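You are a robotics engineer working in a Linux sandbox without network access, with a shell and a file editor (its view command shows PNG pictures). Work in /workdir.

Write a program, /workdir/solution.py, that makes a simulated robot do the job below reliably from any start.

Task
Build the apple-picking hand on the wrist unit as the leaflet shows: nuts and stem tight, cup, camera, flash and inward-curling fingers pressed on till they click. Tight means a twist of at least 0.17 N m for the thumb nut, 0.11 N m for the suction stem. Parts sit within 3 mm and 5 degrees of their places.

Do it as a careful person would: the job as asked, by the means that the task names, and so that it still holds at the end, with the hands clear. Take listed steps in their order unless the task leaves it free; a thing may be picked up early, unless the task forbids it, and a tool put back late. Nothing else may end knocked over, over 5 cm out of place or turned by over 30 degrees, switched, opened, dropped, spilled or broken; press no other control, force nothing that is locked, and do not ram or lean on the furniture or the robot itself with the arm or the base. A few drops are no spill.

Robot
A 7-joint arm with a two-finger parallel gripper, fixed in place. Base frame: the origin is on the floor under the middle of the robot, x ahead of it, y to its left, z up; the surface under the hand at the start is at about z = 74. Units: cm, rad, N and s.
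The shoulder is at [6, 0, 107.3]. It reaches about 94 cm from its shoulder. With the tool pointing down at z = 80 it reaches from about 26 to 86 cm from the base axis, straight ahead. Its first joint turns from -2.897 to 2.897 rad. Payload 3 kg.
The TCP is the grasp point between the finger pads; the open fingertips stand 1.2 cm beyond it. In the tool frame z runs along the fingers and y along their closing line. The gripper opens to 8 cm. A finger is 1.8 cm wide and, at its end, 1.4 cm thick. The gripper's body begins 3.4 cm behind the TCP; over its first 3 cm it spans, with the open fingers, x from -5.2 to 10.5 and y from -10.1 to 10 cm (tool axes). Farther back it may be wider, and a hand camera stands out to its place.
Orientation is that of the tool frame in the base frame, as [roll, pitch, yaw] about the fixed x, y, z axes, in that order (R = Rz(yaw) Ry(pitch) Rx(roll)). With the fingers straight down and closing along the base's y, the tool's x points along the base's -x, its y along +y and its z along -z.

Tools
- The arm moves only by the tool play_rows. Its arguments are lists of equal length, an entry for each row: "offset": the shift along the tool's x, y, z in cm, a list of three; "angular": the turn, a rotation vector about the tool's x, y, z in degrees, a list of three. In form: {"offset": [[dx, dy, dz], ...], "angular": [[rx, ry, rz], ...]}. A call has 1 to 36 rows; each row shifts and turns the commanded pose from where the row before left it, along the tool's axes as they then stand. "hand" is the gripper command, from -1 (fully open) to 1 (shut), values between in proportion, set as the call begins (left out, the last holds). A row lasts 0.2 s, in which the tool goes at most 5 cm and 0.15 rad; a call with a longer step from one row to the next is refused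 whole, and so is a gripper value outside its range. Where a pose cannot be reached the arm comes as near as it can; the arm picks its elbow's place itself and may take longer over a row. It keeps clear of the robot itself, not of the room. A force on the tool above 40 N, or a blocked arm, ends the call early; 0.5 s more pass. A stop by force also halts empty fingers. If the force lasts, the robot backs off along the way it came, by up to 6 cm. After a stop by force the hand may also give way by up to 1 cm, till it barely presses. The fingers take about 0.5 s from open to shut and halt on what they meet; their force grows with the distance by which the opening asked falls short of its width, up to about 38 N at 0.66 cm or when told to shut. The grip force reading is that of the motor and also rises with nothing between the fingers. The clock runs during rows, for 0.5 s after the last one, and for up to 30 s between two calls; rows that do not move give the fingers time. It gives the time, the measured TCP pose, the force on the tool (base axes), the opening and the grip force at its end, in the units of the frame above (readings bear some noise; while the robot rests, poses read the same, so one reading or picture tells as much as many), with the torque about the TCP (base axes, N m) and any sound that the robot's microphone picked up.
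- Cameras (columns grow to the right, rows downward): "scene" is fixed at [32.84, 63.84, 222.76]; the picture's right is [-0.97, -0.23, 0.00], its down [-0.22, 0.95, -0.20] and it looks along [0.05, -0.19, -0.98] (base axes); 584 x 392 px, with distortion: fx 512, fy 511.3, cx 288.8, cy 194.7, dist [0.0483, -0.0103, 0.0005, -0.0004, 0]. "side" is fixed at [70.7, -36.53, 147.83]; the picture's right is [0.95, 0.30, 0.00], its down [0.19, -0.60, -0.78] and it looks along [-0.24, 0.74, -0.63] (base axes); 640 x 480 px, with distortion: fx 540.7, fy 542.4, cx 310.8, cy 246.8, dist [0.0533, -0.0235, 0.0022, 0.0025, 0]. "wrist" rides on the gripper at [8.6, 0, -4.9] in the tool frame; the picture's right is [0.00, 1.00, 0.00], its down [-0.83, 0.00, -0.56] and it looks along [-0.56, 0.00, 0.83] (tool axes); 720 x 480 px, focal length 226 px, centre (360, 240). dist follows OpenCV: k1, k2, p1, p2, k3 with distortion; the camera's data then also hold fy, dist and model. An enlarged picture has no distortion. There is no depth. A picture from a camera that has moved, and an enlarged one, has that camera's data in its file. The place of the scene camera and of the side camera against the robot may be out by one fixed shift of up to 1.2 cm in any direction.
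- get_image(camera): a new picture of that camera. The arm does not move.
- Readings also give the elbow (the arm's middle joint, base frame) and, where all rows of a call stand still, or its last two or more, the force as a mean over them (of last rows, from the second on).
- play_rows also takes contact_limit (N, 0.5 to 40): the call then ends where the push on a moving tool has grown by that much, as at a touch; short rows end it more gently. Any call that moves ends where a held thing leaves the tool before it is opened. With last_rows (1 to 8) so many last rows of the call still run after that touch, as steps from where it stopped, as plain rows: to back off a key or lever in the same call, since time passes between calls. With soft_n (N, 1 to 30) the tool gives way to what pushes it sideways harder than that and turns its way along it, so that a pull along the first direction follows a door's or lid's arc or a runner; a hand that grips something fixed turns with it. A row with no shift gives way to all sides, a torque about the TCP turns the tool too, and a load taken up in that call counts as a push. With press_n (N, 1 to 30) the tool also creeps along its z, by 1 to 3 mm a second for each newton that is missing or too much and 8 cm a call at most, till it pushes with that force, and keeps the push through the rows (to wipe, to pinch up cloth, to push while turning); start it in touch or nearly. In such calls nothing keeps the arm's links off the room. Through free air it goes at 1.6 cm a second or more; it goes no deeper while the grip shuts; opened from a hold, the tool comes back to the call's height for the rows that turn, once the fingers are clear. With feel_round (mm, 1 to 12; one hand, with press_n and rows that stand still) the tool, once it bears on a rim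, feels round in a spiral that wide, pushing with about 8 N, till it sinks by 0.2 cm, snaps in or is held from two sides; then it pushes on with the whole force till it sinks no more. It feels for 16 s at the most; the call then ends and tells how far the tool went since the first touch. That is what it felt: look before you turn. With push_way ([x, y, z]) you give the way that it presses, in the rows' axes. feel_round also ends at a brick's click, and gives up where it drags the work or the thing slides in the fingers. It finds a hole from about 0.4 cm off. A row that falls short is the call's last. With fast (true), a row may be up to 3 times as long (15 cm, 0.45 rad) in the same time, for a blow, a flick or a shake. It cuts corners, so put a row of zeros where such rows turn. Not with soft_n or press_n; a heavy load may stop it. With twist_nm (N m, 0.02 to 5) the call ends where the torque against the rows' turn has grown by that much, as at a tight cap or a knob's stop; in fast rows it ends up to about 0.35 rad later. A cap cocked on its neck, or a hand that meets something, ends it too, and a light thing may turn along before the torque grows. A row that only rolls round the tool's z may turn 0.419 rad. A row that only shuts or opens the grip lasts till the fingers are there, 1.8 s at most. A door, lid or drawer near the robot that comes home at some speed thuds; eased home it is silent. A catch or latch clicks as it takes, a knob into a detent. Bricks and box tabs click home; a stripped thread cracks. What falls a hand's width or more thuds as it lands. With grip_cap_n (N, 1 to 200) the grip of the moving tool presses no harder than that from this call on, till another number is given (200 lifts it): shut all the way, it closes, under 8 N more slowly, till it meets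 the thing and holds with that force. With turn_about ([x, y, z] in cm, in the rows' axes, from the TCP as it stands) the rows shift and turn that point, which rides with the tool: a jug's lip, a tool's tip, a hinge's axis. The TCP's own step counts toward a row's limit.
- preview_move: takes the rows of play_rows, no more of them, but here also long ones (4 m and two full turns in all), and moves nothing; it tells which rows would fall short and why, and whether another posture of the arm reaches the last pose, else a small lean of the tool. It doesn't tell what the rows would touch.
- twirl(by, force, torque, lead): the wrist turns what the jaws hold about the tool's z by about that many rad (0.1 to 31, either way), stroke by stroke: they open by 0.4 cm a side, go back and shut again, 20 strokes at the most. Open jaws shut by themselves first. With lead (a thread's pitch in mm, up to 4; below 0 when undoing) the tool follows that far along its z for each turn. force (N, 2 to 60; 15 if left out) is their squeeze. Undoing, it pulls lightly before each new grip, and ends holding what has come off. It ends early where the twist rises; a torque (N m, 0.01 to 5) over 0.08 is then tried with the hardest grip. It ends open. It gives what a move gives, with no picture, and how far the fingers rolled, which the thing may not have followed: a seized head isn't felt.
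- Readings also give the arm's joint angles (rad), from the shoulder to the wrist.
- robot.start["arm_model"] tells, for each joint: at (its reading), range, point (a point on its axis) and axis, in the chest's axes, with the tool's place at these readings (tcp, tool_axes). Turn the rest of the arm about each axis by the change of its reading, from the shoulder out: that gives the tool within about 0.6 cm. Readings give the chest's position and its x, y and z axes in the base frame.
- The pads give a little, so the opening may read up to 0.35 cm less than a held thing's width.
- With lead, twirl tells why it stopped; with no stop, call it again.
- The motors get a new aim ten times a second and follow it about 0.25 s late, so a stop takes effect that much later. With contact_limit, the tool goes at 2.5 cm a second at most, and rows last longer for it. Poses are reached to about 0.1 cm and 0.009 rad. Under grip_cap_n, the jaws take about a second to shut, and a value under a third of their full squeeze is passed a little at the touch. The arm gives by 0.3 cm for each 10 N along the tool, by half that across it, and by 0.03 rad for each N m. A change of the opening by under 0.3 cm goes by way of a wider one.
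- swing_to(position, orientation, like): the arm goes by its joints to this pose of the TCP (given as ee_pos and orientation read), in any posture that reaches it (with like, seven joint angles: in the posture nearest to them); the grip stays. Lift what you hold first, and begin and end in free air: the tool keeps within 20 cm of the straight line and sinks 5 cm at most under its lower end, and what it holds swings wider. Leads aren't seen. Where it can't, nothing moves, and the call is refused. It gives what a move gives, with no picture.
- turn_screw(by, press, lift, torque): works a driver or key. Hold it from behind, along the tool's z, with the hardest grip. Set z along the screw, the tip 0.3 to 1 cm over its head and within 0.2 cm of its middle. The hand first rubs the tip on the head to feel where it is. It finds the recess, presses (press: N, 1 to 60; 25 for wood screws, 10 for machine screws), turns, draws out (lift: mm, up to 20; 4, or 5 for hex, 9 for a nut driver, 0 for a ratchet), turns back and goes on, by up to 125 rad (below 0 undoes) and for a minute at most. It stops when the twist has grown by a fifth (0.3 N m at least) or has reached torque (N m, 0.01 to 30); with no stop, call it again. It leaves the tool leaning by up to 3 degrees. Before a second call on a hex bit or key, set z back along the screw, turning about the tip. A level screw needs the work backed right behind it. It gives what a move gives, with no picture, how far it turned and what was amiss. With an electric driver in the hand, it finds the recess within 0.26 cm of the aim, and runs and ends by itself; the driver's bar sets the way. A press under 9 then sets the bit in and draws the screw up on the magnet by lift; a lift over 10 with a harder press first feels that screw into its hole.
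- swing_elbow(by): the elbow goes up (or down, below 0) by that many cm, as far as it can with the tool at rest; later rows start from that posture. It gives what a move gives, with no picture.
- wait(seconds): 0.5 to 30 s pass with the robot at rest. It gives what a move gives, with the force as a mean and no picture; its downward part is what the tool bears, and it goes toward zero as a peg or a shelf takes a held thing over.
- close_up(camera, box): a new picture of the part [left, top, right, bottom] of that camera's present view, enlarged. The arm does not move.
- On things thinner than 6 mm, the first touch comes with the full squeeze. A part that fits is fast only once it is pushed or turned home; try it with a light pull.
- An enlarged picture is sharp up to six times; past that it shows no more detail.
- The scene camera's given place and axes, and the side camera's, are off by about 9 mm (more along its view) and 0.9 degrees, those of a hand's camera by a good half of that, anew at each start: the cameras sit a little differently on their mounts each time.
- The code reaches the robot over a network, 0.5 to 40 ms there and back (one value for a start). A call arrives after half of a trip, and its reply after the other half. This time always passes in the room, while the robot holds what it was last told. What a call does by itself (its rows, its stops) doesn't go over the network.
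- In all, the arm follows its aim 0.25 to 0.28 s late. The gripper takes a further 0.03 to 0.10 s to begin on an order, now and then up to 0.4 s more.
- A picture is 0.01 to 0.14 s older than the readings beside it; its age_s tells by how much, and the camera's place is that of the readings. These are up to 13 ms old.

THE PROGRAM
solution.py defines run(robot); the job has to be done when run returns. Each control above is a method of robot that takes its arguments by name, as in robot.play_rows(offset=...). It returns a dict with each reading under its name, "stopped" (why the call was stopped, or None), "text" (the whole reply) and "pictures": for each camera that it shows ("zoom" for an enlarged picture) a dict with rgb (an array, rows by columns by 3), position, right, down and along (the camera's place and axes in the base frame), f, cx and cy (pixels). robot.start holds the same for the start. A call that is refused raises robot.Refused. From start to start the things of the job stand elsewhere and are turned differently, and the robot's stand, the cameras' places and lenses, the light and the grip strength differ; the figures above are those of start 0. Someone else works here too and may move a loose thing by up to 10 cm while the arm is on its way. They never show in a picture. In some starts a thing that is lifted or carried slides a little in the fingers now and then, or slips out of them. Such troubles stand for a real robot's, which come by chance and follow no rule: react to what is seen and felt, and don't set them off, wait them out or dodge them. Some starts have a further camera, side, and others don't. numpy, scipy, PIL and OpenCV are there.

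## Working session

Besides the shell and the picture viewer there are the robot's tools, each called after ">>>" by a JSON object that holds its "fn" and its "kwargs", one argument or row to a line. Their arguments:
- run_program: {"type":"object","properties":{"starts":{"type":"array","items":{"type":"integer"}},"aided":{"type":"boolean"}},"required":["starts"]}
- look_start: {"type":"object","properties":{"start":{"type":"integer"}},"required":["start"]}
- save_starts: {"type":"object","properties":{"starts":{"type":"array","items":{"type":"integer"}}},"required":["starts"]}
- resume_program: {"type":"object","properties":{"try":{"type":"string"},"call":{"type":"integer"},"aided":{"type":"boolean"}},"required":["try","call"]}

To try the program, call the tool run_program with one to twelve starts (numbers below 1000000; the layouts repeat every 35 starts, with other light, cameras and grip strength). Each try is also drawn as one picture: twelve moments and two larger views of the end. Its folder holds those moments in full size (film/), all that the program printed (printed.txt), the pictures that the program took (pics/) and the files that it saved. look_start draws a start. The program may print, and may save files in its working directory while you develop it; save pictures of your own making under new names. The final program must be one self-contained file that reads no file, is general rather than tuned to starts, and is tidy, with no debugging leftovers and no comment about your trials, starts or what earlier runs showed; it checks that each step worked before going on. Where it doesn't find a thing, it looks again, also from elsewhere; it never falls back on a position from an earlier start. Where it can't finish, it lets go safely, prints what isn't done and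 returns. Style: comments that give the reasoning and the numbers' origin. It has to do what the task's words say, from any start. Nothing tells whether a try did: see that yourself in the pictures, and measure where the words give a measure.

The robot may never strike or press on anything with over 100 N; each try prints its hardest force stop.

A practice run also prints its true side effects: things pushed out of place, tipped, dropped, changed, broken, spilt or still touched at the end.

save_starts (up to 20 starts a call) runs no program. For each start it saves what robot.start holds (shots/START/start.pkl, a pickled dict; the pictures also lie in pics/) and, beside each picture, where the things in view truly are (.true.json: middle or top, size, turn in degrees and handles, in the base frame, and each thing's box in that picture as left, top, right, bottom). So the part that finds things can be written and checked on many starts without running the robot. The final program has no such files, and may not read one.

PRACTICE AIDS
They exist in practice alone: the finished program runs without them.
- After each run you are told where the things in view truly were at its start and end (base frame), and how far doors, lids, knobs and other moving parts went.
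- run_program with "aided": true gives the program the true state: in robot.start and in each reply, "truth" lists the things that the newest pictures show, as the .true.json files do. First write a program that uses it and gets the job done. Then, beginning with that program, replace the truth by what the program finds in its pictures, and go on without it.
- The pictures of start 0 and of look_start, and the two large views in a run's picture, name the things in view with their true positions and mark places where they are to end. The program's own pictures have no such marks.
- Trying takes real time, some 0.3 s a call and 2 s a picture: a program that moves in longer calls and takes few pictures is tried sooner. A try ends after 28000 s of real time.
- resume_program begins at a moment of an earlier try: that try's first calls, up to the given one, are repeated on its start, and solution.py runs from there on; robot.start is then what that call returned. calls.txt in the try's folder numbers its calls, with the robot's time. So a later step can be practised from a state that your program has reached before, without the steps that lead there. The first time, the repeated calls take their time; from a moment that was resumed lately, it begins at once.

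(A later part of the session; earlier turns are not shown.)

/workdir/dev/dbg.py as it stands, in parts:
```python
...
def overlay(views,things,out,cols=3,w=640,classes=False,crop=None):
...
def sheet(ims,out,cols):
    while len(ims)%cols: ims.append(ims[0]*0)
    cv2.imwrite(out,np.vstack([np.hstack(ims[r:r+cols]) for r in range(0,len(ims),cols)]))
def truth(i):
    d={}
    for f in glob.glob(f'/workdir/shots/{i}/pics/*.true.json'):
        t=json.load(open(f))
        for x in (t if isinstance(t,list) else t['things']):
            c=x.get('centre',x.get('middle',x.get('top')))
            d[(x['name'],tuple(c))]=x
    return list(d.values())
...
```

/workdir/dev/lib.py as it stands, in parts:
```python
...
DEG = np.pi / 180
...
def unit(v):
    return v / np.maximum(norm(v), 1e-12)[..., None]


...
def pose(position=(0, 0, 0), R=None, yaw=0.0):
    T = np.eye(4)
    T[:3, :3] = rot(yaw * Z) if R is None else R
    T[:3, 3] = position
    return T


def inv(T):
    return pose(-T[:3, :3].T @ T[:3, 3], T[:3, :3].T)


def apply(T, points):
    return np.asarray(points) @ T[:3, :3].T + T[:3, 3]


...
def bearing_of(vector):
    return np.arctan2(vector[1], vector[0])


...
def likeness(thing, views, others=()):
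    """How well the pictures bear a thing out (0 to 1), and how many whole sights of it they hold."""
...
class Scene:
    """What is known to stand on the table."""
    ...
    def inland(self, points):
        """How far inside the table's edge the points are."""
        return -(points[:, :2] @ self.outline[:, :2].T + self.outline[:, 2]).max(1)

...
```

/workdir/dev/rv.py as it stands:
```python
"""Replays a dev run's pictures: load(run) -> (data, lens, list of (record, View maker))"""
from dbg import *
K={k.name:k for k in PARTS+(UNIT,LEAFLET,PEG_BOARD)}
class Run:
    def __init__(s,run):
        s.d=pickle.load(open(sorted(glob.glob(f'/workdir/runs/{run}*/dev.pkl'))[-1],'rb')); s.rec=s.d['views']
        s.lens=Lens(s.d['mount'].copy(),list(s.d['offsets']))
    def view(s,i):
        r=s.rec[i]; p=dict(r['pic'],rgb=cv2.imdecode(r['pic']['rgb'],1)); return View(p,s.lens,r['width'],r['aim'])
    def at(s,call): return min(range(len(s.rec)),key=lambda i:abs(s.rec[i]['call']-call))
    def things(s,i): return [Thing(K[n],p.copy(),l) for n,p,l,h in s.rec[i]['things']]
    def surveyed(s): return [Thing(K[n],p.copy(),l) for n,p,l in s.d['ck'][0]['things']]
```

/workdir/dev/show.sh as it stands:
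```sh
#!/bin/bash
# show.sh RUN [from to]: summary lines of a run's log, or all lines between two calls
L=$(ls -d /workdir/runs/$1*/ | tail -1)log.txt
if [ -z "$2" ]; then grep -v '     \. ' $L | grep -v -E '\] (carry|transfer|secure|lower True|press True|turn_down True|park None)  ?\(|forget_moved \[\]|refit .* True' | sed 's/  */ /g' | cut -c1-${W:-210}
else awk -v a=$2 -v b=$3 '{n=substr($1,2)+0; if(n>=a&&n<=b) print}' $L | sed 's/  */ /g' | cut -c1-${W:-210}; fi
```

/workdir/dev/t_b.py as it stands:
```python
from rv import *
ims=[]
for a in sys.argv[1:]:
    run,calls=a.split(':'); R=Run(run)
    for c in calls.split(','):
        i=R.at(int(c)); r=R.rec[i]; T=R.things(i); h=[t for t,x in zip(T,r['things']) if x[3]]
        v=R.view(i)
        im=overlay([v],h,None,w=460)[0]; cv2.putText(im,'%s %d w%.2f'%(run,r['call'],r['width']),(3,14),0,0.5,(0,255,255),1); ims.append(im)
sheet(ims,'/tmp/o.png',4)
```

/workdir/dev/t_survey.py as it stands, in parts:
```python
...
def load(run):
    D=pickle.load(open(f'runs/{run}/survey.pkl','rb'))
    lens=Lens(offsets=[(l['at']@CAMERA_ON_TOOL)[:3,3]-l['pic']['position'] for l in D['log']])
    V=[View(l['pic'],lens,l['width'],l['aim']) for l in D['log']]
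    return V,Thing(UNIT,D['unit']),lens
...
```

```bash
cd /workdir && W=200 dev/show.sh 017_start13 877 904 | grep -v -E 'forget_moved|refit'; echo; W=200 dev/show.sh 017_start13 1054 1076 | grep -v -E 'forget_moved|refit'
```

```text
[877 1327/2063] . play offs=30 hand=-0.55 -> [13.8 -5.24 13.53] y120.2 t20.3 F [-0.2 -0.3 -0.3] Tz 0.00 w 6.20 q7 1.31 
[879 1363/2067] . play offs=2 cont=5 -> [13.81 -5.31 5.72] y119.6 t20.2 F [-0.4 -0.6 -0.1] Tz 0.02 w 6.20 q7 1.20 
[881 1367/2070] . play offs=1 cont=5 -> [13.55 -4.97 4.59] y119.8 t20.2 F [ 0.5 0.8 -0.8] Tz -0.02 w 6.20 q7 1.19 
[882 1368/2071] . play offs=1 cont=5 -> [13.45 -4.46 3.41] y119.9 t19.8 F [-0.4 0.5 -0.8] Tz 0.01 w 6.20 q7 1.20 
[883 1369/2072] . play offs=1 cont=5 -> [13.22 -3.91 2.23] y119.9 t19.9 F [ 0.1 -0.3 0.1] Tz 0.02 w 6.20 q7 1.20 
[884 1370/2073] . play offs=4 grip=200 hand=1.0 -> [13.22 -3.91 2.19] y119.9 t19.9 F [ 0.13 -0.07 0.11] Tz 0.00 w 0.02 q7 1.19 
[885 1372/2074] . play offs=4 hand=-0.55 -> [13.22 -3.91 2.19] y119.9 t19.9 F [-0.25 0. 0. ] Tz 0.01 w 6.20 q7 1.19 
[886 1374/2075] . play offs=1 cont=10 -> [13.86 -5.15 5.9 ] y119.9 t19.9 F [0. 0.2 0. ] Tz -0.02 w 6.20 q7 1.21 
[887 1376/2076] . play offs=4 -> [13.91 -5.12 13.79] y119.9 t19.8 F [-1.1 -1.1 0.6] Tz 0.02 w 6.20 q7 1.32 
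[888 1378/2077] . play offs=8 hand=-1.0 -> [11.78 6.41 20.63] y163.1 t19.9 F [ 0.5 0.7 -0.2] Tz 0.00 w 7.98 q7 0.99 
[890 1380/2081] . play offs=13 hand=-1.0 -> [14.27 2.08 20.62] y-107.1 t20.2 F [-0.3 0.3 0.2] Tz 0.00 w 7.98 q7 -0.34 
[892 1383/2084] . play offs=13 hand=-1.0 -> [18.73 4.46 20.56] y-16.8 t20.2 F [ 0.2 -0.1 0.3] Tz 0.00 w 7.98 q7 -1.67 
[893 1386/2108] discover least 0.58 finger [12.08 8.83 0.99] y-3.4 t90.0 0.82 (19s)
[893 1386/2108] seek True (20s)
[893 1386/2108] take TROUBLE a curved finger had to be found again
[893 1386/2108] transfer TROUBLE a curved finger had to be found again
[893 1386/2123] next_plan == ROUGH curved finger from [12.08 8.83 0.99] y-3.4 t90.0 grasp [0.75 0.8 4.95] lean 0/0 cost 4.0+2.1+0.7 open 4.0 laden 2 to [ 24.67 -11.54 0.99] y41.6 t90.0 (15s)
[894 1386/2137] . play offs=15 hand=-0.01 -> [12.64 3.91 16.47] y-120.1 t0.0 F [-0.2 -0.1 -0.6] Tz 0.02 w 4.00 q7 -0.19 
[896 1420/2141] . play offs=3 cont=5 -> [12.59 3.86 5.82] y-120.0 t0.1 F [-0.1 -0.2 0.5] Tz 0.00 w 4.00 q7 -0.26 
[898 1425/2144] . play offs=1 cont=5 -> [12.52 3.85 4.5 ] y-120.0 t0.0 F [0.4 0.3 0. ] Tz -0.02 w 4.00 q7 -0.26 
[899 1426/2145] . play offs=1 cont=5 -> [12.56 3.99 3.38] y-120.0 t0.2 F [-0.2 -0.2 -0.9] Tz 0.01 w 4.00 q7 -0.27 
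[900 1427/2146] . play offs=1 cont=5 -> [12.52 4.44 3.33] y-120.3 t1.3 F [0.4 0.2 0.2] Tz 0.00 w 4.00 q7 -0.27 STOP stopped in row 1: the arm was blocked (forearm on something outside) 
[901 1428/2147] . play offs=4 hand=-0.01 -> [12.51 4.41 3.34] y-120.3 t1.3 F [-0.04 -0.06 0.11] Tz 0.03 w 4.00 q7 -0.27 
[902 1430/2148] . play offs=1 cont=10 -> [12.6 4.22 7.19] y-120.3 t1.3 F [ 0.2 0.3 -0.6] Tz -0.01 w 4.00 q7 -0.26 
[903 1432/2149] . play offs=4 -> [12.57 4.17 15.07] y-120.1 t1.3 F [0.5 0.9 0.2] Tz -0.02 w 4.00 q7 -0.21 
[904 1433/2151] . play offs=11 hand=-1.0 -> [ 8.5 9.5 20.63] y166.9 t20.0 F [-0.3 -0.1 0.5] Tz -0.03 w 7.99 q7 1.03 

[1054 1946/2937] . play offs=19 hand=-0.29 -> [12.13 1.46 13.35] y-150.1 t19.8 F [-0.1 0.7 0.4] Tz 0.01 w 5.17 q7 0.41 
[1056 1980/2942] . play offs=2 cont=5 -> [12.1 1.38 5.84] y-150.2 t19.8 F [ 0.2 -0.2 0. ] Tz -0.02 w 5.17 q7 0.36 
[1058 1984/2945] . play offs=1 cont=5 -> [12.15 1.28 4.38] y-150.2 t19.8 F [-0.2 0.2 0.6] Tz 0.00 w 5.17 q7 0.35 
[1059 1985/2946] . play offs=1 cont=5 -> [12.14 1.37 3.08] y-150.2 t19.8 F [ 0. -0.1 0.2] Tz 0.01 w 5.17 q7 0.35 
[1060 1986/2947] . play offs=1 cont=5 -> [12.05 1.37 1.71] y-150.2 t19.9 F [0.5 0.7 0. ] Tz -0.03 w 5.17 q7 0.35 
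[1061 1987/2948] . play offs=4 grip=200 hand=1.0 -> [12.07 1.38 1.74] y-149.9 t19.8 F [0.16 0.13 0.13] Tz 0.01 w 1.19 q7 0.34 
[1063 1989/2952] . play offs=1 cont=5 -> [12.07 1.39 2.11] y-149.9 t19.8 F [ 0.1 0.6 -0.5] Tz -0.02 w 1.19 q7 0.35 
[1064 1990/2955] . play offs=1 cont=5 -> [15.38 3.43 1.99] y-149.9 t19.8 F [ 0.4 0.3 -0.1] Tz 0.01 w 1.19 q7 0.35 
[1064 1992/2955] take vs plan [-0.01 -0. 0.03] [ 0. -0. 0.] bias [0. 0. 0.] [0. 0. 0.] 0.06/0.2 0.03/0.3 0.00/0.0 0.08/0.1 0.00/0.0 0.05/0.3 (1s)
[1065 1992/2957] . play offs=5 -> [15.39 3.2 14.18] y-149.9 t19.9 F [-0.2 0.6 -0.6] Tz -0.01 w 1.19 q7 0.41 
[1066 1994/2962] . play offs=13 -> [ 30.39 -15.22 14.09] y-60.7 t19.2 F [-0.1 -0.1 -0.1] Tz 0.03 w 1.19 q7 -1.02 
[1067 1997/2968] . play offs=3 cont=5 -> [ 30.26 -15.16 3.56] y-60.2 t19.4 F [-0.1 1.1 -0.2] Tz -0.01 w 1.19 q7 -1.03 
[1068 2002/2972] hold curved finger foot [0. 0. 0.] turn [0. 0. 0.] 0.08/0.6 0.06/0.7 0.10/0.5 0.10/0.4 0.07/0.6 0.11/0.3 0.08/0.5 0.07/0.6 0.13/0.4 0.10/0.3 0.07/0.5 0.12/0.3
[1068 2002/2972] carry TROUBLE the curved finger is not seen in the fingers
[1068 2002/2972] transfer TROUBLE the curved finger is not seen in the fingers
[1069 2002/2978] . play offs=5 -> [ 30.3 -15.26 14.4 ] y-60.2 t19.4 F [ 0.6 0.7 -0.6] Tz 0.01 w 1.19 q7 -1.02 
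[1070 2006/2980] . play offs=2 -> [ 26.98 -17.02 14.33] y-60.3 t19.9 F [-0.1 -0.1 0. ] Tz -0.02 w 1.19 q7 -0.95 
[1071 2007/2990] . play offs=36 cont=3 -> [ 26.97 -17.04 3.59] y-60.3 t19.9 F [-0.2 -0.3 -0.2] Tz 0.00 w 1.19 q7 -0.96 
[1072 2015/2992] . play offs=9 cont=3 -> [ 26.96 -17.05 1.76] y-60.2 t19.8 F [-0.1 0.7 0.5] Tz 0.02 w 1.19 q7 -0.96 STOP stopped in row 8: contact 
[1073 2017/2993] . play offs=1 -> [ 26.96 -17.05 1.76] y-60.2 t19.8 F [ 0. -0.4 0.5] Tz 0.01 w 1.19 q7 -0.96 
[1074 2018/2995] . play offs=4 hand=0.2 -> [ 26.96 -17.05 1.76] y-60.2 t19.8 F [-0.06 -0.03 0.19] Tz 0.03 w 3.21 q7 -0.96 
[1075 2020/2996] . play offs=5 -> [ 26.98 -17.08 13.82] y-60.2 t19.8 F [ 1.3 -0.2 0.7] Tz 0.01 w 3.21 q7 -0.95 
[1076 2021/2999] . play offs=22 hand=-1.0 -> [ 23.97 -14.86 20.46] y143.3 t20.2 F [-0.9 -0.6 0.3] Tz 0.02 w 8.01 q7 1.11 
```

```bash
cd /workdir && W=200 dev/show.sh 017_start17 869 906 | grep -v -E 'forget_moved|refit'; export OMP_NUM_THREADS=1 OPENBLAS_NUM_THREADS=1; python3 dev/t_b.py 017_start13:880,896,1056,1062,1068 017_start17:872,888,893
```

```text
[869 1351/2113] . play offs=13 hand=-0.76 -> [43.94 -7.29 13.65] y-120.1 t19.8 F [ 0.4 1. -0.7] Tz -0.01 w 7.02 q7 -0.53 
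[871 1382/2117] . play offs=2 cont=5 -> [44.08 -7.37 5.85] y-120.0 t19.8 F [ 0.1 -0.4 -0.4] Tz -0.01 w 7.02 q7 -0.55 
[873 1386/2119] . play offs=1 cont=5 -> [44.12 -6.96 4.73] y-120.8 t20.0 F [-0.1 0.2 -0.3] Tz -0.01 w 7.02 q7 -0.52 
[874 1387/2120] . play offs=1 cont=5 -> [44.36 -6.53 3.57] y-120.8 t20.0 F [0. 0.1 1. ] Tz 0.02 w 7.02 q7 -0.50 
[875 1388/2121] . play offs=1 cont=5 -> [44.58 -6.14 2.32] y-120.8 t20.0 F [-0.4 0.6 -0.1] Tz 0.00 w 7.02 q7 -0.48 
[876 1389/2122] . play offs=4 grip=200 hand=1.0 -> [44.52 -6.1 2.33] y-120.8 t20.0 F [ 0. -0.07 -0.04] Tz 0.01 w 0.02 q7 -0.48 
[877 1391/2123] . play offs=4 hand=-0.76 -> [44.52 -6.1 2.33] y-120.8 t20.0 F [-0.09 -0.1 0.01] Tz 0.00 w 7.00 q7 -0.48 
[878 1392/2124] . play offs=1 cont=10 -> [43.92 -7.3 5.99] y-120.8 t20.0 F [-0.6 0.6 -1.1] Tz -0.04 w 7.00 q7 -0.52 
[879 1394/2125] . play offs=4 -> [43.92 -7.24 13.53] y-120.8 t20.0 F [ 0.2 -0.2 -1.1] Tz -0.01 w 7.00 q7 -0.51 
[880 1396/2127] . play offs=15 hand=-1.0 -> [31.99 -5.09 20.42] y143.6 t19.8 F [ 0.1 -0.1 0.4] Tz -0.01 w 8.02 q7 1.25 
[882 1400/2130] . play offs=13 hand=-1.0 -> [ 29.78 -13.55 20.43] y-126.0 t19.9 F [-0.1 0. 0.5] Tz -0.02 w 8.02 q7 -0.16 
[884 1403/2134] . play offs=13 hand=-1.0 -> [36.72 -9.29 20.44] y-36.3 t19.9 F [-0.2 -1.1 0.9] Tz -0.03 w 8.02 q7 -1.53 
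[885 1406/2149] discover least 0.58 finger [48.16 7.01 0.99] y157.3 t90.0 0.72 (13s)
[885 1406/2149] seek True (14s)
[885 1406/2149] take TROUBLE a curved finger had to be found again
[885 1406/2149] transfer TROUBLE a curved finger had to be found again
[885 1406/2159] next_plan == ROUGH curved finger from [48.16 7.01 0.99] y157.3 t90.0 grasp [ 0.35 -1. 9.34] lean 40/40 cost 3.8+5.5+3.2 open 6.3 laden 1 to [ 38.92 -17.67 0.99] y67.3 t90.0 (10s)
[886 1406/2170] . play offs=11 hand=-0.58 -> [41.85 -2.99 13.84] y29.8 t40.0 F [ 0.2 -0.4 0.5] Tz 0.02 w 6.31 q7 -2.32 
[888 1433/2174] . play offs=2 cont=5 -> [41.97 -2.72 5.08] y29.7 t40.0 F [-0.4 0.4 0.4] Tz -0.03 w 6.31 q7 -2.28 
[890 1437/2177] . play offs=1 cont=5 -> [42.75 -2.3 3.96] y30.2 t39.9 F [0.2 0.9 0. ] Tz -0.01 w 6.31 q7 -2.31 
[891 1438/2177] . play offs=1 cont=5 -> [43.57 -2.03 3.01] y30.2 t39.9 F [-0.1 0.7 -0.4] Tz 0.02 w 6.31 q7 -2.33 
[892 1439/2178] . play offs=1 cont=5 -> [44.32 -1.59 1.99] y30.2 t39.9 F [ 0.4 -0.2 -0.7] Tz -0.04 w 6.31 q7 -2.35 
[893 1440/2179] . play offs=4 grip=200 hand=1.0 -> [44.3 -1.6 1.97] y30.2 t39.9 F [-0.22 -0.07 -0.11] Tz 0.00 w 0.94 q7 -2.35 
[895 1442/2184] . play offs=1 cont=5 -> [44.48 -1.79 6.07] y30.2 t39.9 F [-0.4 -0.4 -0.3] Tz -0.02 w 0.94 q7 -2.37 
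[895 1444/2184] take vs plan [ 0.02 0. -0.02] [ 0. -0. -0.] bias [0. 0. 0.] [0. 0. 0.] 0.08/0.7 0.05/0.7 0.15/0.8 0.04/0.7 0.25/0.8 0.07/0.7 (1s)
[896 1444/2185] . play offs=4 -> [44.46 -1.76 14.31] y30.2 t39.9 F [ 0.1 -0.2 -0.8] Tz 0.02 w 0.94 q7 -2.40 
[897 1446/2188] . play offs=13 -> [ 30.4 -13.66 14.38] y-59.7 t39.7 F [ 0.1 -0.9 -1.4] Tz 0.03 w 0.94 q7 -1.04 
[898 1449/2192] . play offs=3 cont=5 -> [ 30.59 -13.55 3.96] y-59.7 t39.7 F [-0.3 0. 0.6] Tz -0.02 w 0.93 q7 -0.97 
[899 1454/2197] hold curved finger foot [0. 0. 0.] turn [0. 0. 0.] 0.05/0.7 0.09/0.8 0.05/0.7 0.05/0.7 0.04/0.7 0.03/0.7 0.05/0.8 0.04/0.9 0.06/0.8 0.05/0.7 0.04/0.7 0.01/0.6
[899 1454/2197] carry TROUBLE the curved finger is not seen in the fingers
[899 1454/2197] transfer TROUBLE the curved finger is not seen in the fingers
[900 1454/2201] . play offs=5 -> [ 30.43 -13.84 14.51] y-60.1 t40.0 F [0.5 0.4 0. ] Tz 0.01 w 0.94 q7 -1.03 
[901 1458/2202] . play offs=3 -> [ 35.45 -17.16 14.45] y-60.1 t40.0 F [-0.5 -0.8 -0.7] Tz -0.01 w 0.93 q7 -1.08 
[902 1459/2209] . play offs=36 cont=3 -> [ 35.46 -16.99 3.61] y-60.1 t40.0 F [ 0.3 -0.8 -0.7] Tz 0.02 w 0.93 q7 -1.02 
[903 1467/2211] . play offs=9 cont=3 -> [ 35.43 -17.08 1.95] y-60.1 t40.0 F [-0.5 0.3 0.1] Tz 0.02 w 0.93 q7 -1.01 STOP stopped in row 8: contact 
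[904 1469/2212] . play offs=1 -> [ 35.43 -17.08 1.95] y-60.1 t40.0 F [ 0. 0.6 -0.1] Tz -0.04 w 0.93 q7 -1.01 
[905 1470/2213] . play offs=4 hand=0.27 -> [ 35.43 -17.08 1.95] y-60.1 t40.0 F [-0.03 -0.12 0.08] Tz 0.00 w 2.92 q7 -1.01 
[906 1471/2214] . play offs=5 -> [ 35.45 -17.09 13.77] y-60.1 t40.0 F [ 0.3 -0.9 -1.4] Tz 0.04 w 2.92 q7 -1.07 
```

```bash
cd /workdir && ls runs/017_start13 runs/017_start13/film; ls runs/017_start13/pics | wc -l; ls runs/017_start13/pics | sed -n '300,306p'; grep -c blocked runs/01[4-7]*/log.txt; grep blocked runs/01[4-7]*/log.txt | sed 's/  */ /g' | cut -c1-220
```

```text
runs/017_start13:
calls.txt
dev.pkl
film
film.png
log.txt
pics
printed.txt
solution.py

runs/017_start13/film:
00_0s.png
01_84s.png
02_135s.png
03_213s.png
04_331s.png
05_513s.png
06_750s.png
07_926s.png
08_1134s.png
09_1386s.png
10_1756s.png
11_2115s.png
454
676_zoom.png
681_zoom.json
681_zoom.png
686_zoom.json
686_zoom.png
698_zoom.json
698_zoom.png
runs/014_start11/log.txt:0
runs/014_start19/log.txt:0
runs/014_start2/log.txt:0
runs/014_start4/log.txt:0
runs/015_start10/log.txt:0
runs/015_start13/log.txt:0
runs/015_start15/log.txt:0
runs/015_start16/log.txt:0
runs/015_start17/log.txt:0
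runs/015_start3/log.txt:0
runs/016_start12/log.txt:0
runs/016_start4/log.txt:0
runs/016_start5/log.txt:0
runs/016_start7/log.txt:0
runs/016_start8/log.txt:0
runs/016_start9/log.txt:0
runs/017_start10/log.txt:0
runs/017_start13/log.txt:8
runs/017_start15/log.txt:0
runs/017_start16/log.txt:0
runs/017_start17/log.txt:0
runs/017_start3/log.txt:0
runs/017_start13/log.txt:[900 1427/2146] . play offs=1 cont=5 -> [12.52 4.44 3.33] y-120.3 t1.3 F [0.4 0.2 0.2] Tz 0.00 w 4.00 q7 -0.27 STOP stopped in row 1: the arm was blocked (forearm on something outside) 
runs/017_start13/log.txt:[916 1483/2220] . play offs=1 cont=5 -> [12.52 4.42 3.37] y-120.5 t1.6 F [-0.1 0.1 -0.2] Tz -0.02 w 4.00 q7 -0.25 STOP stopped in row 1: the arm was blocked (forearm on something outside) 
runs/017_start13/log.txt:[932 1539/2292] . play offs=1 cont=5 -> [12.6 4.44 3.44] y-119.7 t0.9 F [ 0.9 -0.3 -0.6] Tz 0.03 w 4.00 q7 -0.23 STOP stopped in row 1: the arm was blocked (forearm on something outside) 
runs/017_start13/log.txt:[948 1595/2366] . play offs=1 cont=5 -> [12.47 4.3 3.32] y-120.4 t1.6 F [ 0.2 -0.3 1. ] Tz 0.00 w 3.98 q7 -0.21 STOP stopped in row 1: the arm was blocked (forearm on something outside) 
runs/017_start13/log.txt:[964 1651/2440] . play offs=1 cont=5 -> [12.49 4.51 3.43] y-120.4 t1.6 F [ 0.5 0.5 -0.3] Tz -0.02 w 4.01 q7 -0.17 STOP stopped in row 1: the arm was blocked (forearm on something outside) 
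runs/017_start13/log.txt:[980 1707/2546] . play offs=1 cont=5 -> [12.66 4.38 3.36] y-120.5 t1.7 F [ 0.1 -0.4 -0.7] Tz 0.01 w 3.97 q7 -0.15 STOP stopped in row 1: the arm was blocked (forearm on something outside) 
runs/017_start13/log.txt:[996 1763/2624] . play offs=1 cont=5 -> [12.44 4.55 3.34] y-120.1 t1.4 F [ 0.5 -0.3 -0.3] Tz 0.04 w 4.01 q7 -0.12 STOP stopped in row 1: the arm was blocked (forearm on something outside) 
runs/017_start13/log.txt:[1044 1930/2847] . play offs=1 cont=5 -> [12.64 4.52 3.17] y-120.5 t1.2 F [0.8 0.6 0.4] Tz 0.00 w 3.99 q7 -0.04 STOP stopped in row 1: the arm was blocked (forearm on something outside) 
```

View /tmp/o.png

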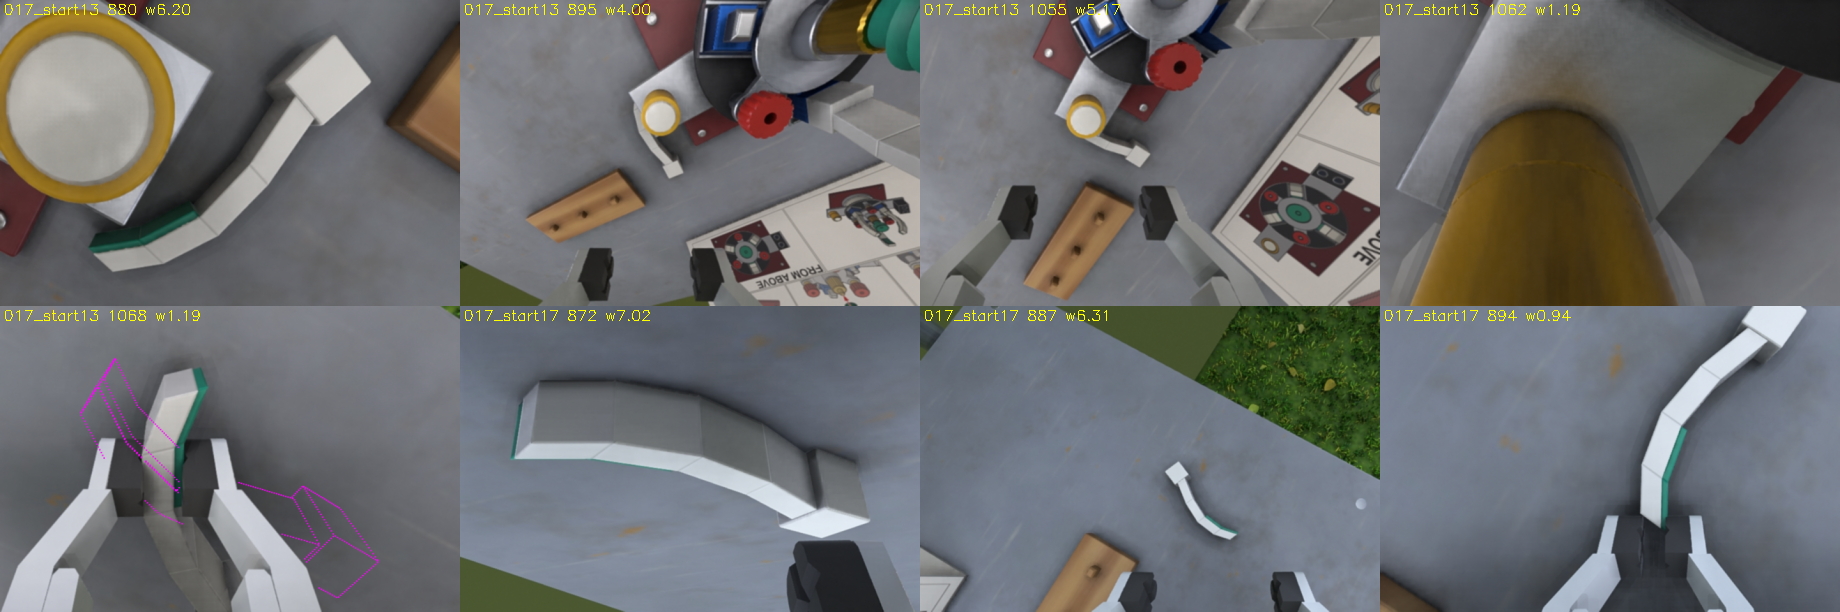

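View /workdir/runs/017_start13/film/10_1756s.png

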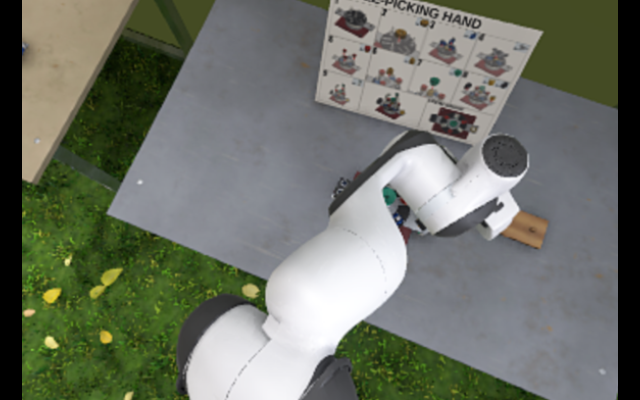

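```bash
cd /workdir && W=200 dev/show.sh 017_start13 990 998 | grep -v -E 'forget_moved|refit'; grep -n -i "peg\|board" runs/017_start13/log.txt | cut -c1-200 | head -3; python3 - <<'EOF'
import sys; sys.path.insert(0,'/workdir/dev')
from rv import *
R=Run('017_start13'); i=R.at(896); T=R.things(i); U=T[0].pose
for t in T: 
    Q=inv(U)@t.pose; print(t.kind.name,Q[:3,3],round(np.degrees(bearing_of(Q[:3,0]))),t.loose)
EOF
```

```text
[990 1722/2615] . play offs=15 hand=-0.0 -> [12.47 3.85 16.33] y-120.1 t0.5 F [-0.3 -0.4 -0.5] Tz 0.00 w 4.01 q7 -0.02 
[992 1756/2620] . play offs=3 cont=5 -> [12.54 3.85 6.31] y-120.0 t0.5 F [-0.1 0.2 1. ] Tz -0.04 w 4.01 q7 -0.10 
[994 1761/2622] . play offs=1 cont=5 -> [12.49 3.84 4.96] y-120.0 t0.3 F [-0.3 0.3 -0.8] Tz 0.00 w 4.01 q7 -0.10 
[995 1762/2623] . play offs=1 cont=5 -> [12.46 3.91 3.63] y-120.0 t0.1 F [ 0.7 0.2 -0.3] Tz 0.02 w 4.01 q7 -0.11 
[996 1763/2624] . play offs=1 cont=5 -> [12.44 4.55 3.34] y-120.1 t1.4 F [ 0.5 -0.3 -0.3] Tz 0.04 w 4.01 q7 -0.12 STOP stopped in row 1: the arm was blocked (forearm on something outside) 
[997 1764/2626] . play offs=4 hand=-0.0 -> [12.45 4.54 3.34] y-120.1 t1.3 F [ 0.02 -0.1 -0.16] Tz 0.01 w 4.01 q7 -0.12 
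[998 1766/2628] . play offs=1 cont=10 -> [12.46 4.39 7.2 ] y-120.0 t1.1 F [ 0.4 -0.2 -0.7] Tz 0.00 w 4.01 q7 -0.09 
9:[26 31/346] discover least 0.58  board [27.52  8.51  0.  ] y-179.8 t0.0 0.70; mb nut [11.35 11.96  0.  ] y134.9 t0.0 0.82; n stem [-19.84  -4.67   0.  ] y134.9 t0.0 0.81; on cup [-9.78 11.09  0.  ] 
wrist unit [-0.  0.  0.] 0 False
leaflet [-3.82 22.13  0.  ] 4 False
peg board [27.52  8.51  0.  ] -180 False
thumb nut [-4.2   2.38  8.03] 135 False
suction stem [-0.03  0.09  9.65] 122 False
suction cup [-0.06  0.05 11.84] 135 False
fruit camera [-9.69  0.02  4.6 ] -179 False
knuckle block [-3.15 -1.86  5.8 ] -150 False
thumb nut [4.11 2.4  8.03] 165 False
knuckle block [-0.01  3.66  5.8 ] 91 False
three-armed cover [-0.02  0.07  7.45] 150 False
curved finger [-3.78 -2.18  8.2 ] -151 False
curved finger [-0.05  4.47  8.2 ] 90 False
drive gear [0.02 0.03 5.8 ] 119 False
knuckle block [ 3.29 -1.82  5.8 ] -30 False
thumb nut [-0.06 -4.84  8.03] 152 False
flash head [ 9.68 -0.01  4.6 ] 179 False
curved finger [12.08  8.83  0.99] -3 True
```

```bash
cd /workdir && export OMP_NUM_THREADS=1 OPENBLAS_NUM_THREADS=1; cat > /tmp/a.py <<'EOF'
import sys; sys.path.insert(0,'/workdir/dev')
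from rv import *
for run in ['017_start3','017_start10','017_start13','017_start15','017_start16','017_start17','016_start4','016_start5','016_start7','016_start8','016_start9','016_start12']:
    R=Run(run); T=R.surveyed(); S=Scene(T[0]); S.outline=R.d['ck'][0]['outline']
    g=np.mgrid[-75:76,-75:76].reshape(2,-1).T.astype(float); P=apply(S.unit.pose,np.c_[g,0*g[:,0]]); ins=S.inland(P)>0
    f=lambda x:(g[ins&(g[:,0]==x),1].min(initial=99),g[ins&(g[:,0]==x),1].max(initial=-99))
    print(run,'x',g[ins&(g[:,1]==0),0].min(),g[ins&(g[:,1]==0),0].max(),'y',*[tuple(map(int,f(x))) for x in (-45,-20,0,20,45)],'leaflet',apply(inv(S.unit.pose),T[1].place))
R=Run('017_start17'); print([r['call'] for r in R.rec if 900<r['call']<940])
i=R.at(940); T=R.things(i); ims=[]
for c in (908,910,912): ims+=overlay([R.view(R.at(c))],T,None,w=600)
f=[t for t in T if t.loose]
best=sorted((j for j,r in enumerate(R.rec) if 912<r['call']<939),key=lambda j:-likeness(f[0],[R.view(j)],[t for t in T if t is not f[0]])[1])[:3]
for j in best: print(R.rec[j]['call'],likeness(f[0],[R.view(j)],[t for t in T if t is not f[0]])); ims+=overlay([R.view(j)],T,None,w=600)
sheet(ims,'/tmp/o.png',3)
EOF
python3 /tmp/a.py
```

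```text
017_start3 x -59.0 59.0 y (-25, 59) (-25, 75) (-26, 75) (-25, 75) (-25, 58) leaflet [-5.71 52.58  0.  ]
017_start10 x -59.0 60.0 y (-24, 63) (-25, 74) (-24, 75) (-24, 75) (-24, 60) leaflet [-5.69 53.61  0.  ]
017_start13 x -59.0 59.0 y (-25, 61) (-25, 75) (-26, 75) (-25, 75) (-25, 58) leaflet [-3.82 22.13  0.  ]
017_start15 x -59.0 59.0 y (-23, 61) (-23, 75) (-24, 75) (-24, 74) (-24, 59) leaflet [-3.13 52.87  0.  ]
017_start16 x -59.0 59.0 y (-24, 59) (-24, 75) (-24, 75) (-24, 75) (-24, 58) leaflet [-7.86 22.75  0.  ]
017_start17 x -59.0 59.0 y (-24, 58) (-25, 75) (-25, 75) (-25, 75) (-24, 58) leaflet [ 1.44 52.84  0.  ]
016_start4 x -59.0 60.0 y (-24, 63) (-24, 74) (-25, 75) (-24, 75) (-24, 75) leaflet [ 4.09 23.26  0.  ]
016_start5 x -59.0 59.0 y (-25, 61) (-25, 75) (-26, 75) (-25, 75) (-25, 58) leaflet [-10.62  15.26   0.  ]
016_start7 x -59.0 60.0 y (-24, 59) (-25, 75) (-25, 75) (-25, 75) (-24, 58) leaflet [-5.18 20.89  0.  ]
016_start8 x -59.0 60.0 y (-25, 58) (-25, 75) (-26, 75) (-25, 75) (-24, 59) leaflet [-5.56 45.28  0.  ]
016_start9 x -59.0 59.0 y (-24, 59) (-25, 75) (-25, 75) (-25, 75) (-24, 58) leaflet [ 1.33 24.01  0.  ]
016_start12 x -59.0 60.0 y (-24, 58) (-25, 75) (-25, 75) (-25, 75) (-24, 61) leaflet [ 6.5  22.58  0.  ]
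[908, 910, 912, 914, 915, 917, 918, 919, 921, 922, 924, 925, 927, 928, 930, 931, 933, 934, 935, 937, 938]Traceback (most recent call last):
  File "/tmp/a.py", line 12, in <module>
    best=sorted((j for j,r in enumerate(R.rec) if 912<r['call']<939),key=lambda j:-likeness(f[0],[R.view(j)],[t for t in T if t is not f[0]])[1])[:3]
         ~~~~~~^^^^^^^^^^^^^^^^^^^^^^^^^^^^^^^^^^^^^^^^^^^^^^^^^^^^^^^^^^^^^^^^^^^^^^^^^^^^^^^^^^^^^^^^^^^^^^^^^^^^^^^^^^^^^^^^^^^^^^^^^^^^^^^^^^
  File "/tmp/a.py", line 12, in <lambda>
    best=sorted((j for j,r in enumerate(R.rec) if 912<r['call']<939),key=lambda j:-likeness(f[0],[R.view(j)],[t for t in T if t is not f[0]])[1])[:3]
                                                                                            ~^^^
IndexError: list index out of range
```

View /tmp/o.png

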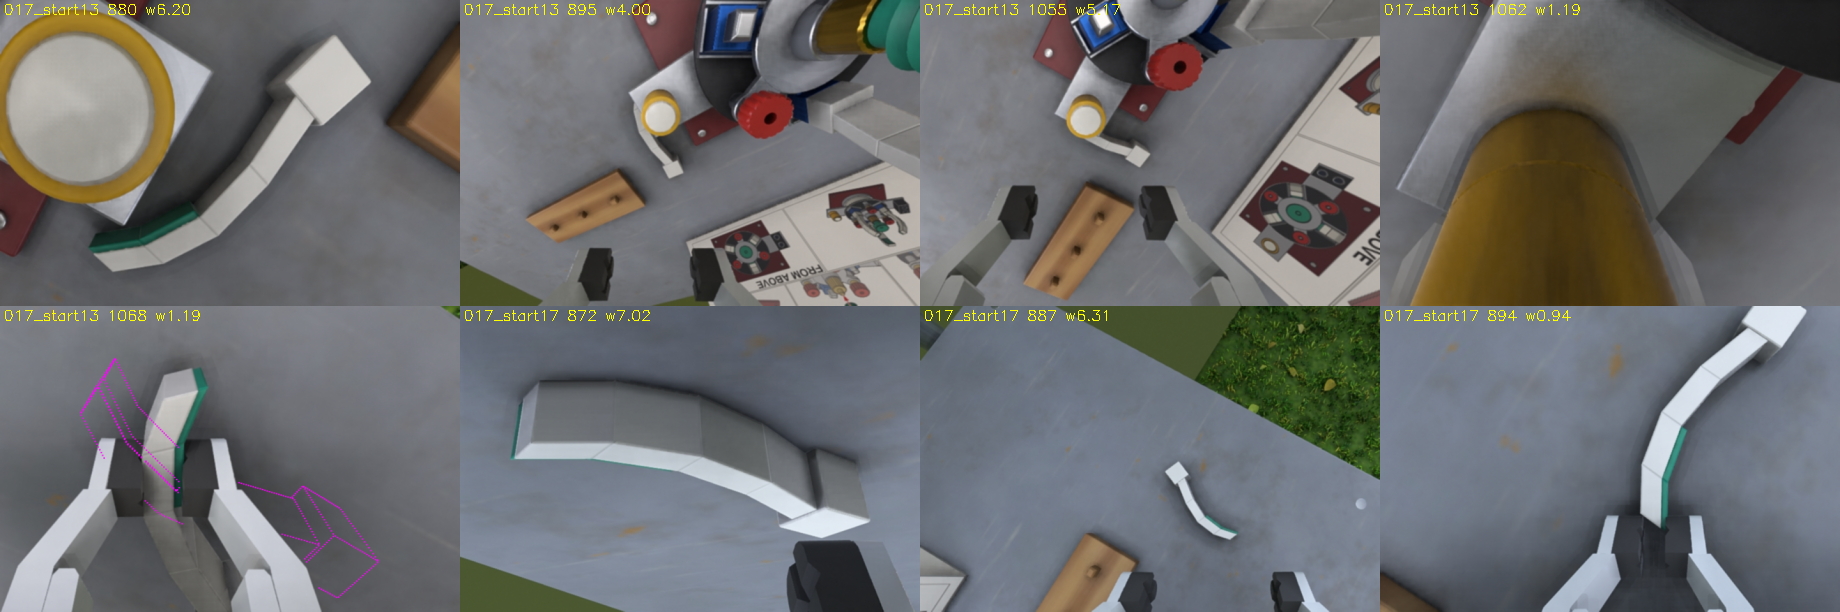

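```bash
cd /workdir && export OMP_NUM_THREADS=1 OPENBLAS_NUM_THREADS=1; cat > /tmp/a.py <<'EOF'
import sys; sys.path.insert(0,'/workdir/dev')
from rv import *
R=Run('017_start17'); T=R.surveyed(); print([r['call'] for r in R.rec[:20]])
V=[R.view(i) for i in range(1,19)]
idx=[0,2,4,5,7,9,11,13,14]
sheet(overlay([V[i] for i in (0,2,4,5,7,9,11,13,14,16)][:9],T[:2],None,w=600),'/tmp/o.png',3)
EOF
python3 /tmp/a.py
```

```text
[0, 2, 3, 5, 6, 7, 9, 10, 12, 13, 15, 16, 18, 19, 21, 22, 23, 25, 26, 28]
```

View /tmp/o.png

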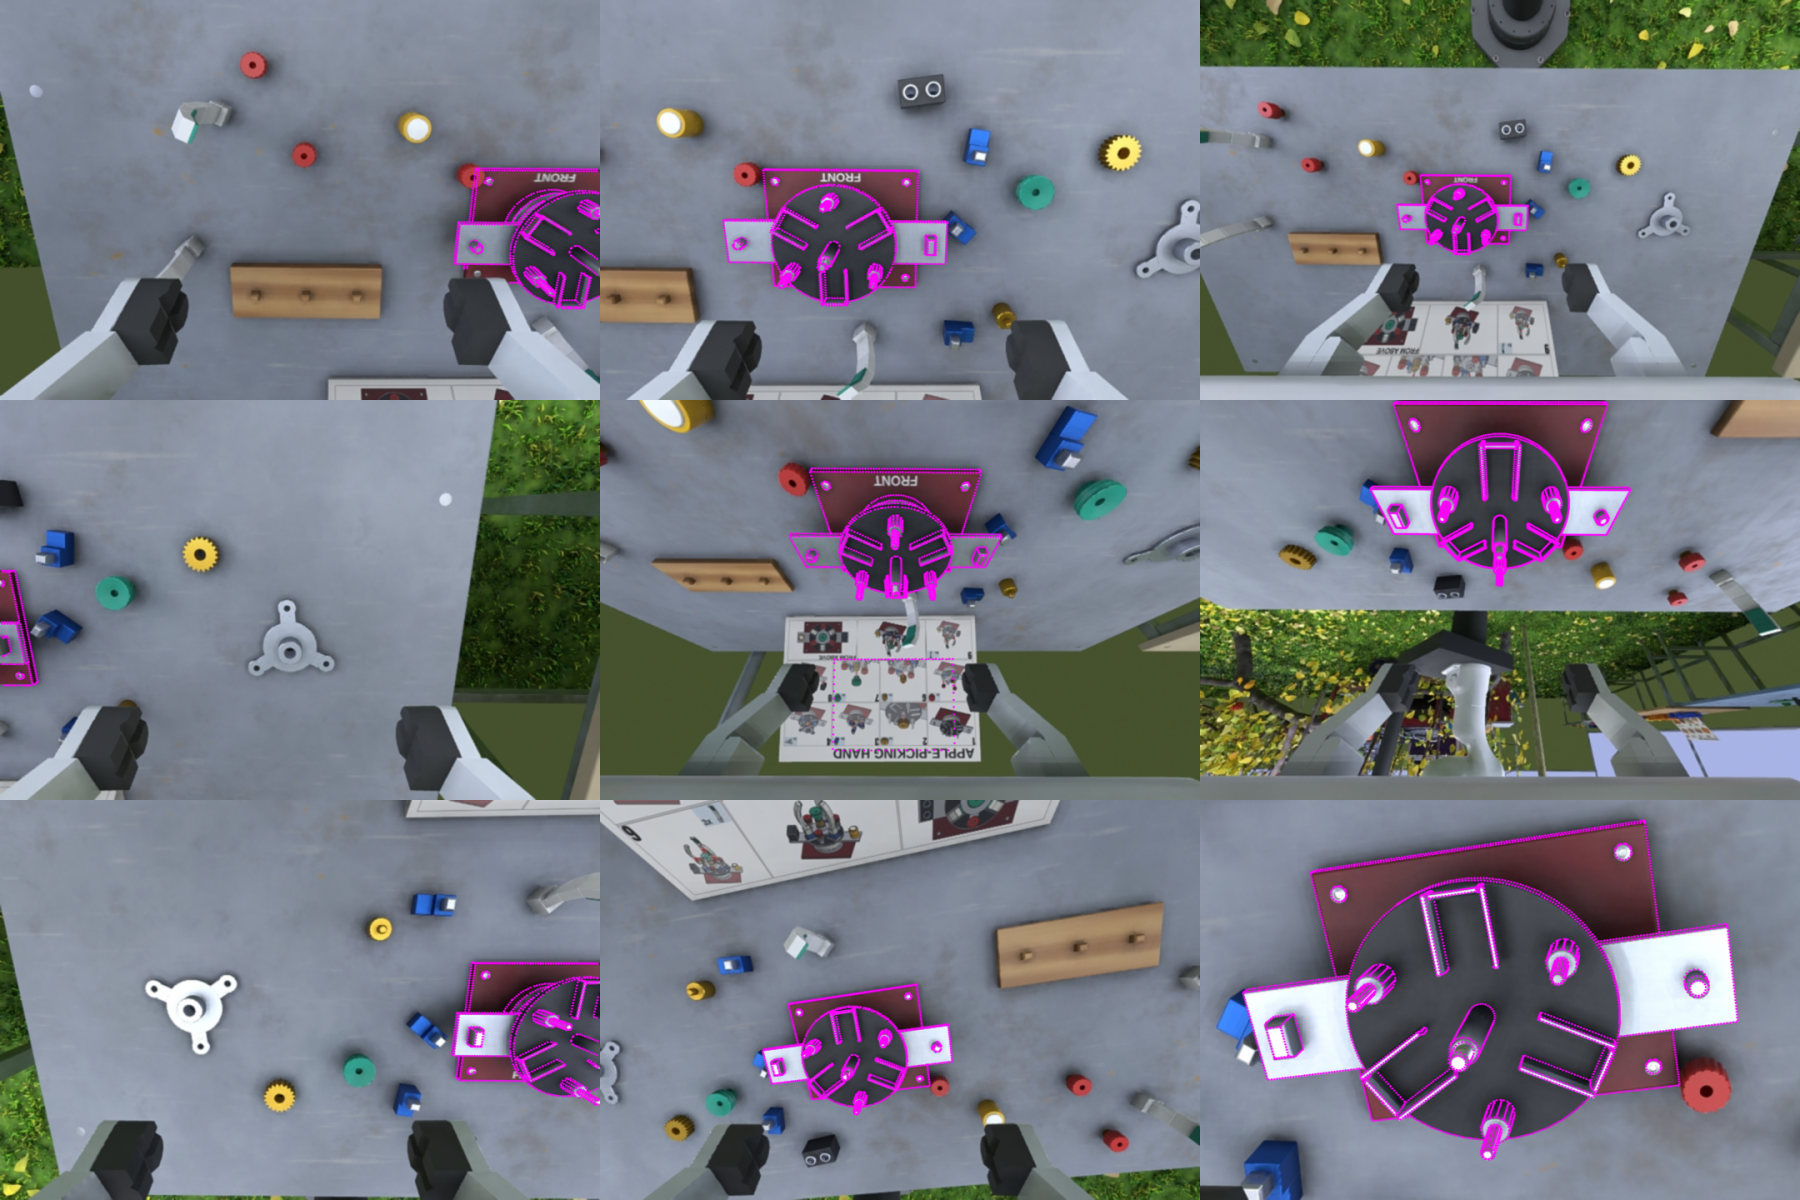

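```bash
cd /workdir && export OMP_NUM_THREADS=1 OPENBLAS_NUM_THREADS=1; cat > /tmp/a.py <<'EOF'
import sys; sys.path.insert(0,'/workdir/dev')
from rv import *
U=pickle.load(open('dev/units.pkl','rb'))
for st in range(20):
    for t in truth(st):
        if 'leaflet' in t['name']:
            u=U[st] if st else pose((44.57,44.58,74),yaw=-45*DEG)
            T=inv(u)@pose(t['centre'],yaw=t['yaw']*DEG); print(st,apply(T,(0,-8.3,0))[:2].round(1),round(np.degrees(bearing_of(T[:3,0]))),end=' | ')
EOF
python3 /tmp/a.py; cat dev/t_survey.py | head -30
```

```text
from dbg import *
import lib
def check(scene,st,verbose=True):
    T=truth(st); out=[]
    for t in T:
        if t['name'] in('peg board','hand leaflet'): continue
        c=[x for x in scene.things if x.kind.name==t['name']]
        if not c: out.append(f"MISSING {t['name']} {t['centre']}"); continue
        def ctr(x):
            return x.middle if x.kind is not COVER else x.place
        x=min(c,key=lambda x:norm(ctr(x)-t['centre'])); d=ctr(x)-t['centre']
        if x.kind is COVER: d=np.r_[abs(norm(d[:2])-1.2),0,0]
        dy=(yaw_of(x.pose)-t['yaw']+(150 if x.kind is COVER else 0)*-1)
        m=360/x.kind.fold if x.kind.fold else 0; dy=(dy+m/2)%m-m/2 if m else 0
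        if norm(d)>0.25 or (abs(dy)>3 and x.upright) or not x.upright: out.append(f"{t['name']} d={d} dyaw={dy:.0f} tilt {np.degrees(np.arccos(min(1,x.pose[2,2]))):.0f}/{t['tilt']}")
    return out
def load(run):
    D=pickle.load(open(f'runs/{run}/survey.pkl','rb'))
    lens=Lens(offsets=[(l['at']@CAMERA_ON_TOOL)[:3,3]-l['pic']['position'] for l in D['log']])
    V=[View(l['pic'],lens,l['width'],l['aim']) for l in D['log']]
    return V,Thing(UNIT,D['unit']),lens
if __name__=='__main__':
  for run in sys.argv[1:]:
    t0=time.time(); st=int(run.split('start')[1]); V,U,lens=load(run)
    close=[v for v in V[1:] if norm(v.aim-U.middle)<4.5 and v.f>400]; wide=[v for v in V if v not in close]
    fit(U,close+wide[:1],ways=LEVEL,reaches=(1.2,.8,.5,.3,.2,.12,.08),calibrate=True)
    print(run,len(close),'unit',U.place,'%.2f'%yaw_of(U.pose),'mount',lens.mount[:3,3],rotvec(lens.mount[:3,:3])*1000,'like %.2f'%likeness(U,close)[0],'%.0fs'%(time.time()-t0))
    S=Scene(U); S.trace_table(wide); S.find_leaflet(wide); L=S.things[-1]
    print(' leaflet',apply(inv(U.pose),L.place),'%.1f'%(yaw_of(L.pose)-yaw_of(U.pose)),'%.2f'%likeness(L,wide)[0],'%.0fs'%(time.time()-t0))
    log=[]; oc=Scene._candidates
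```

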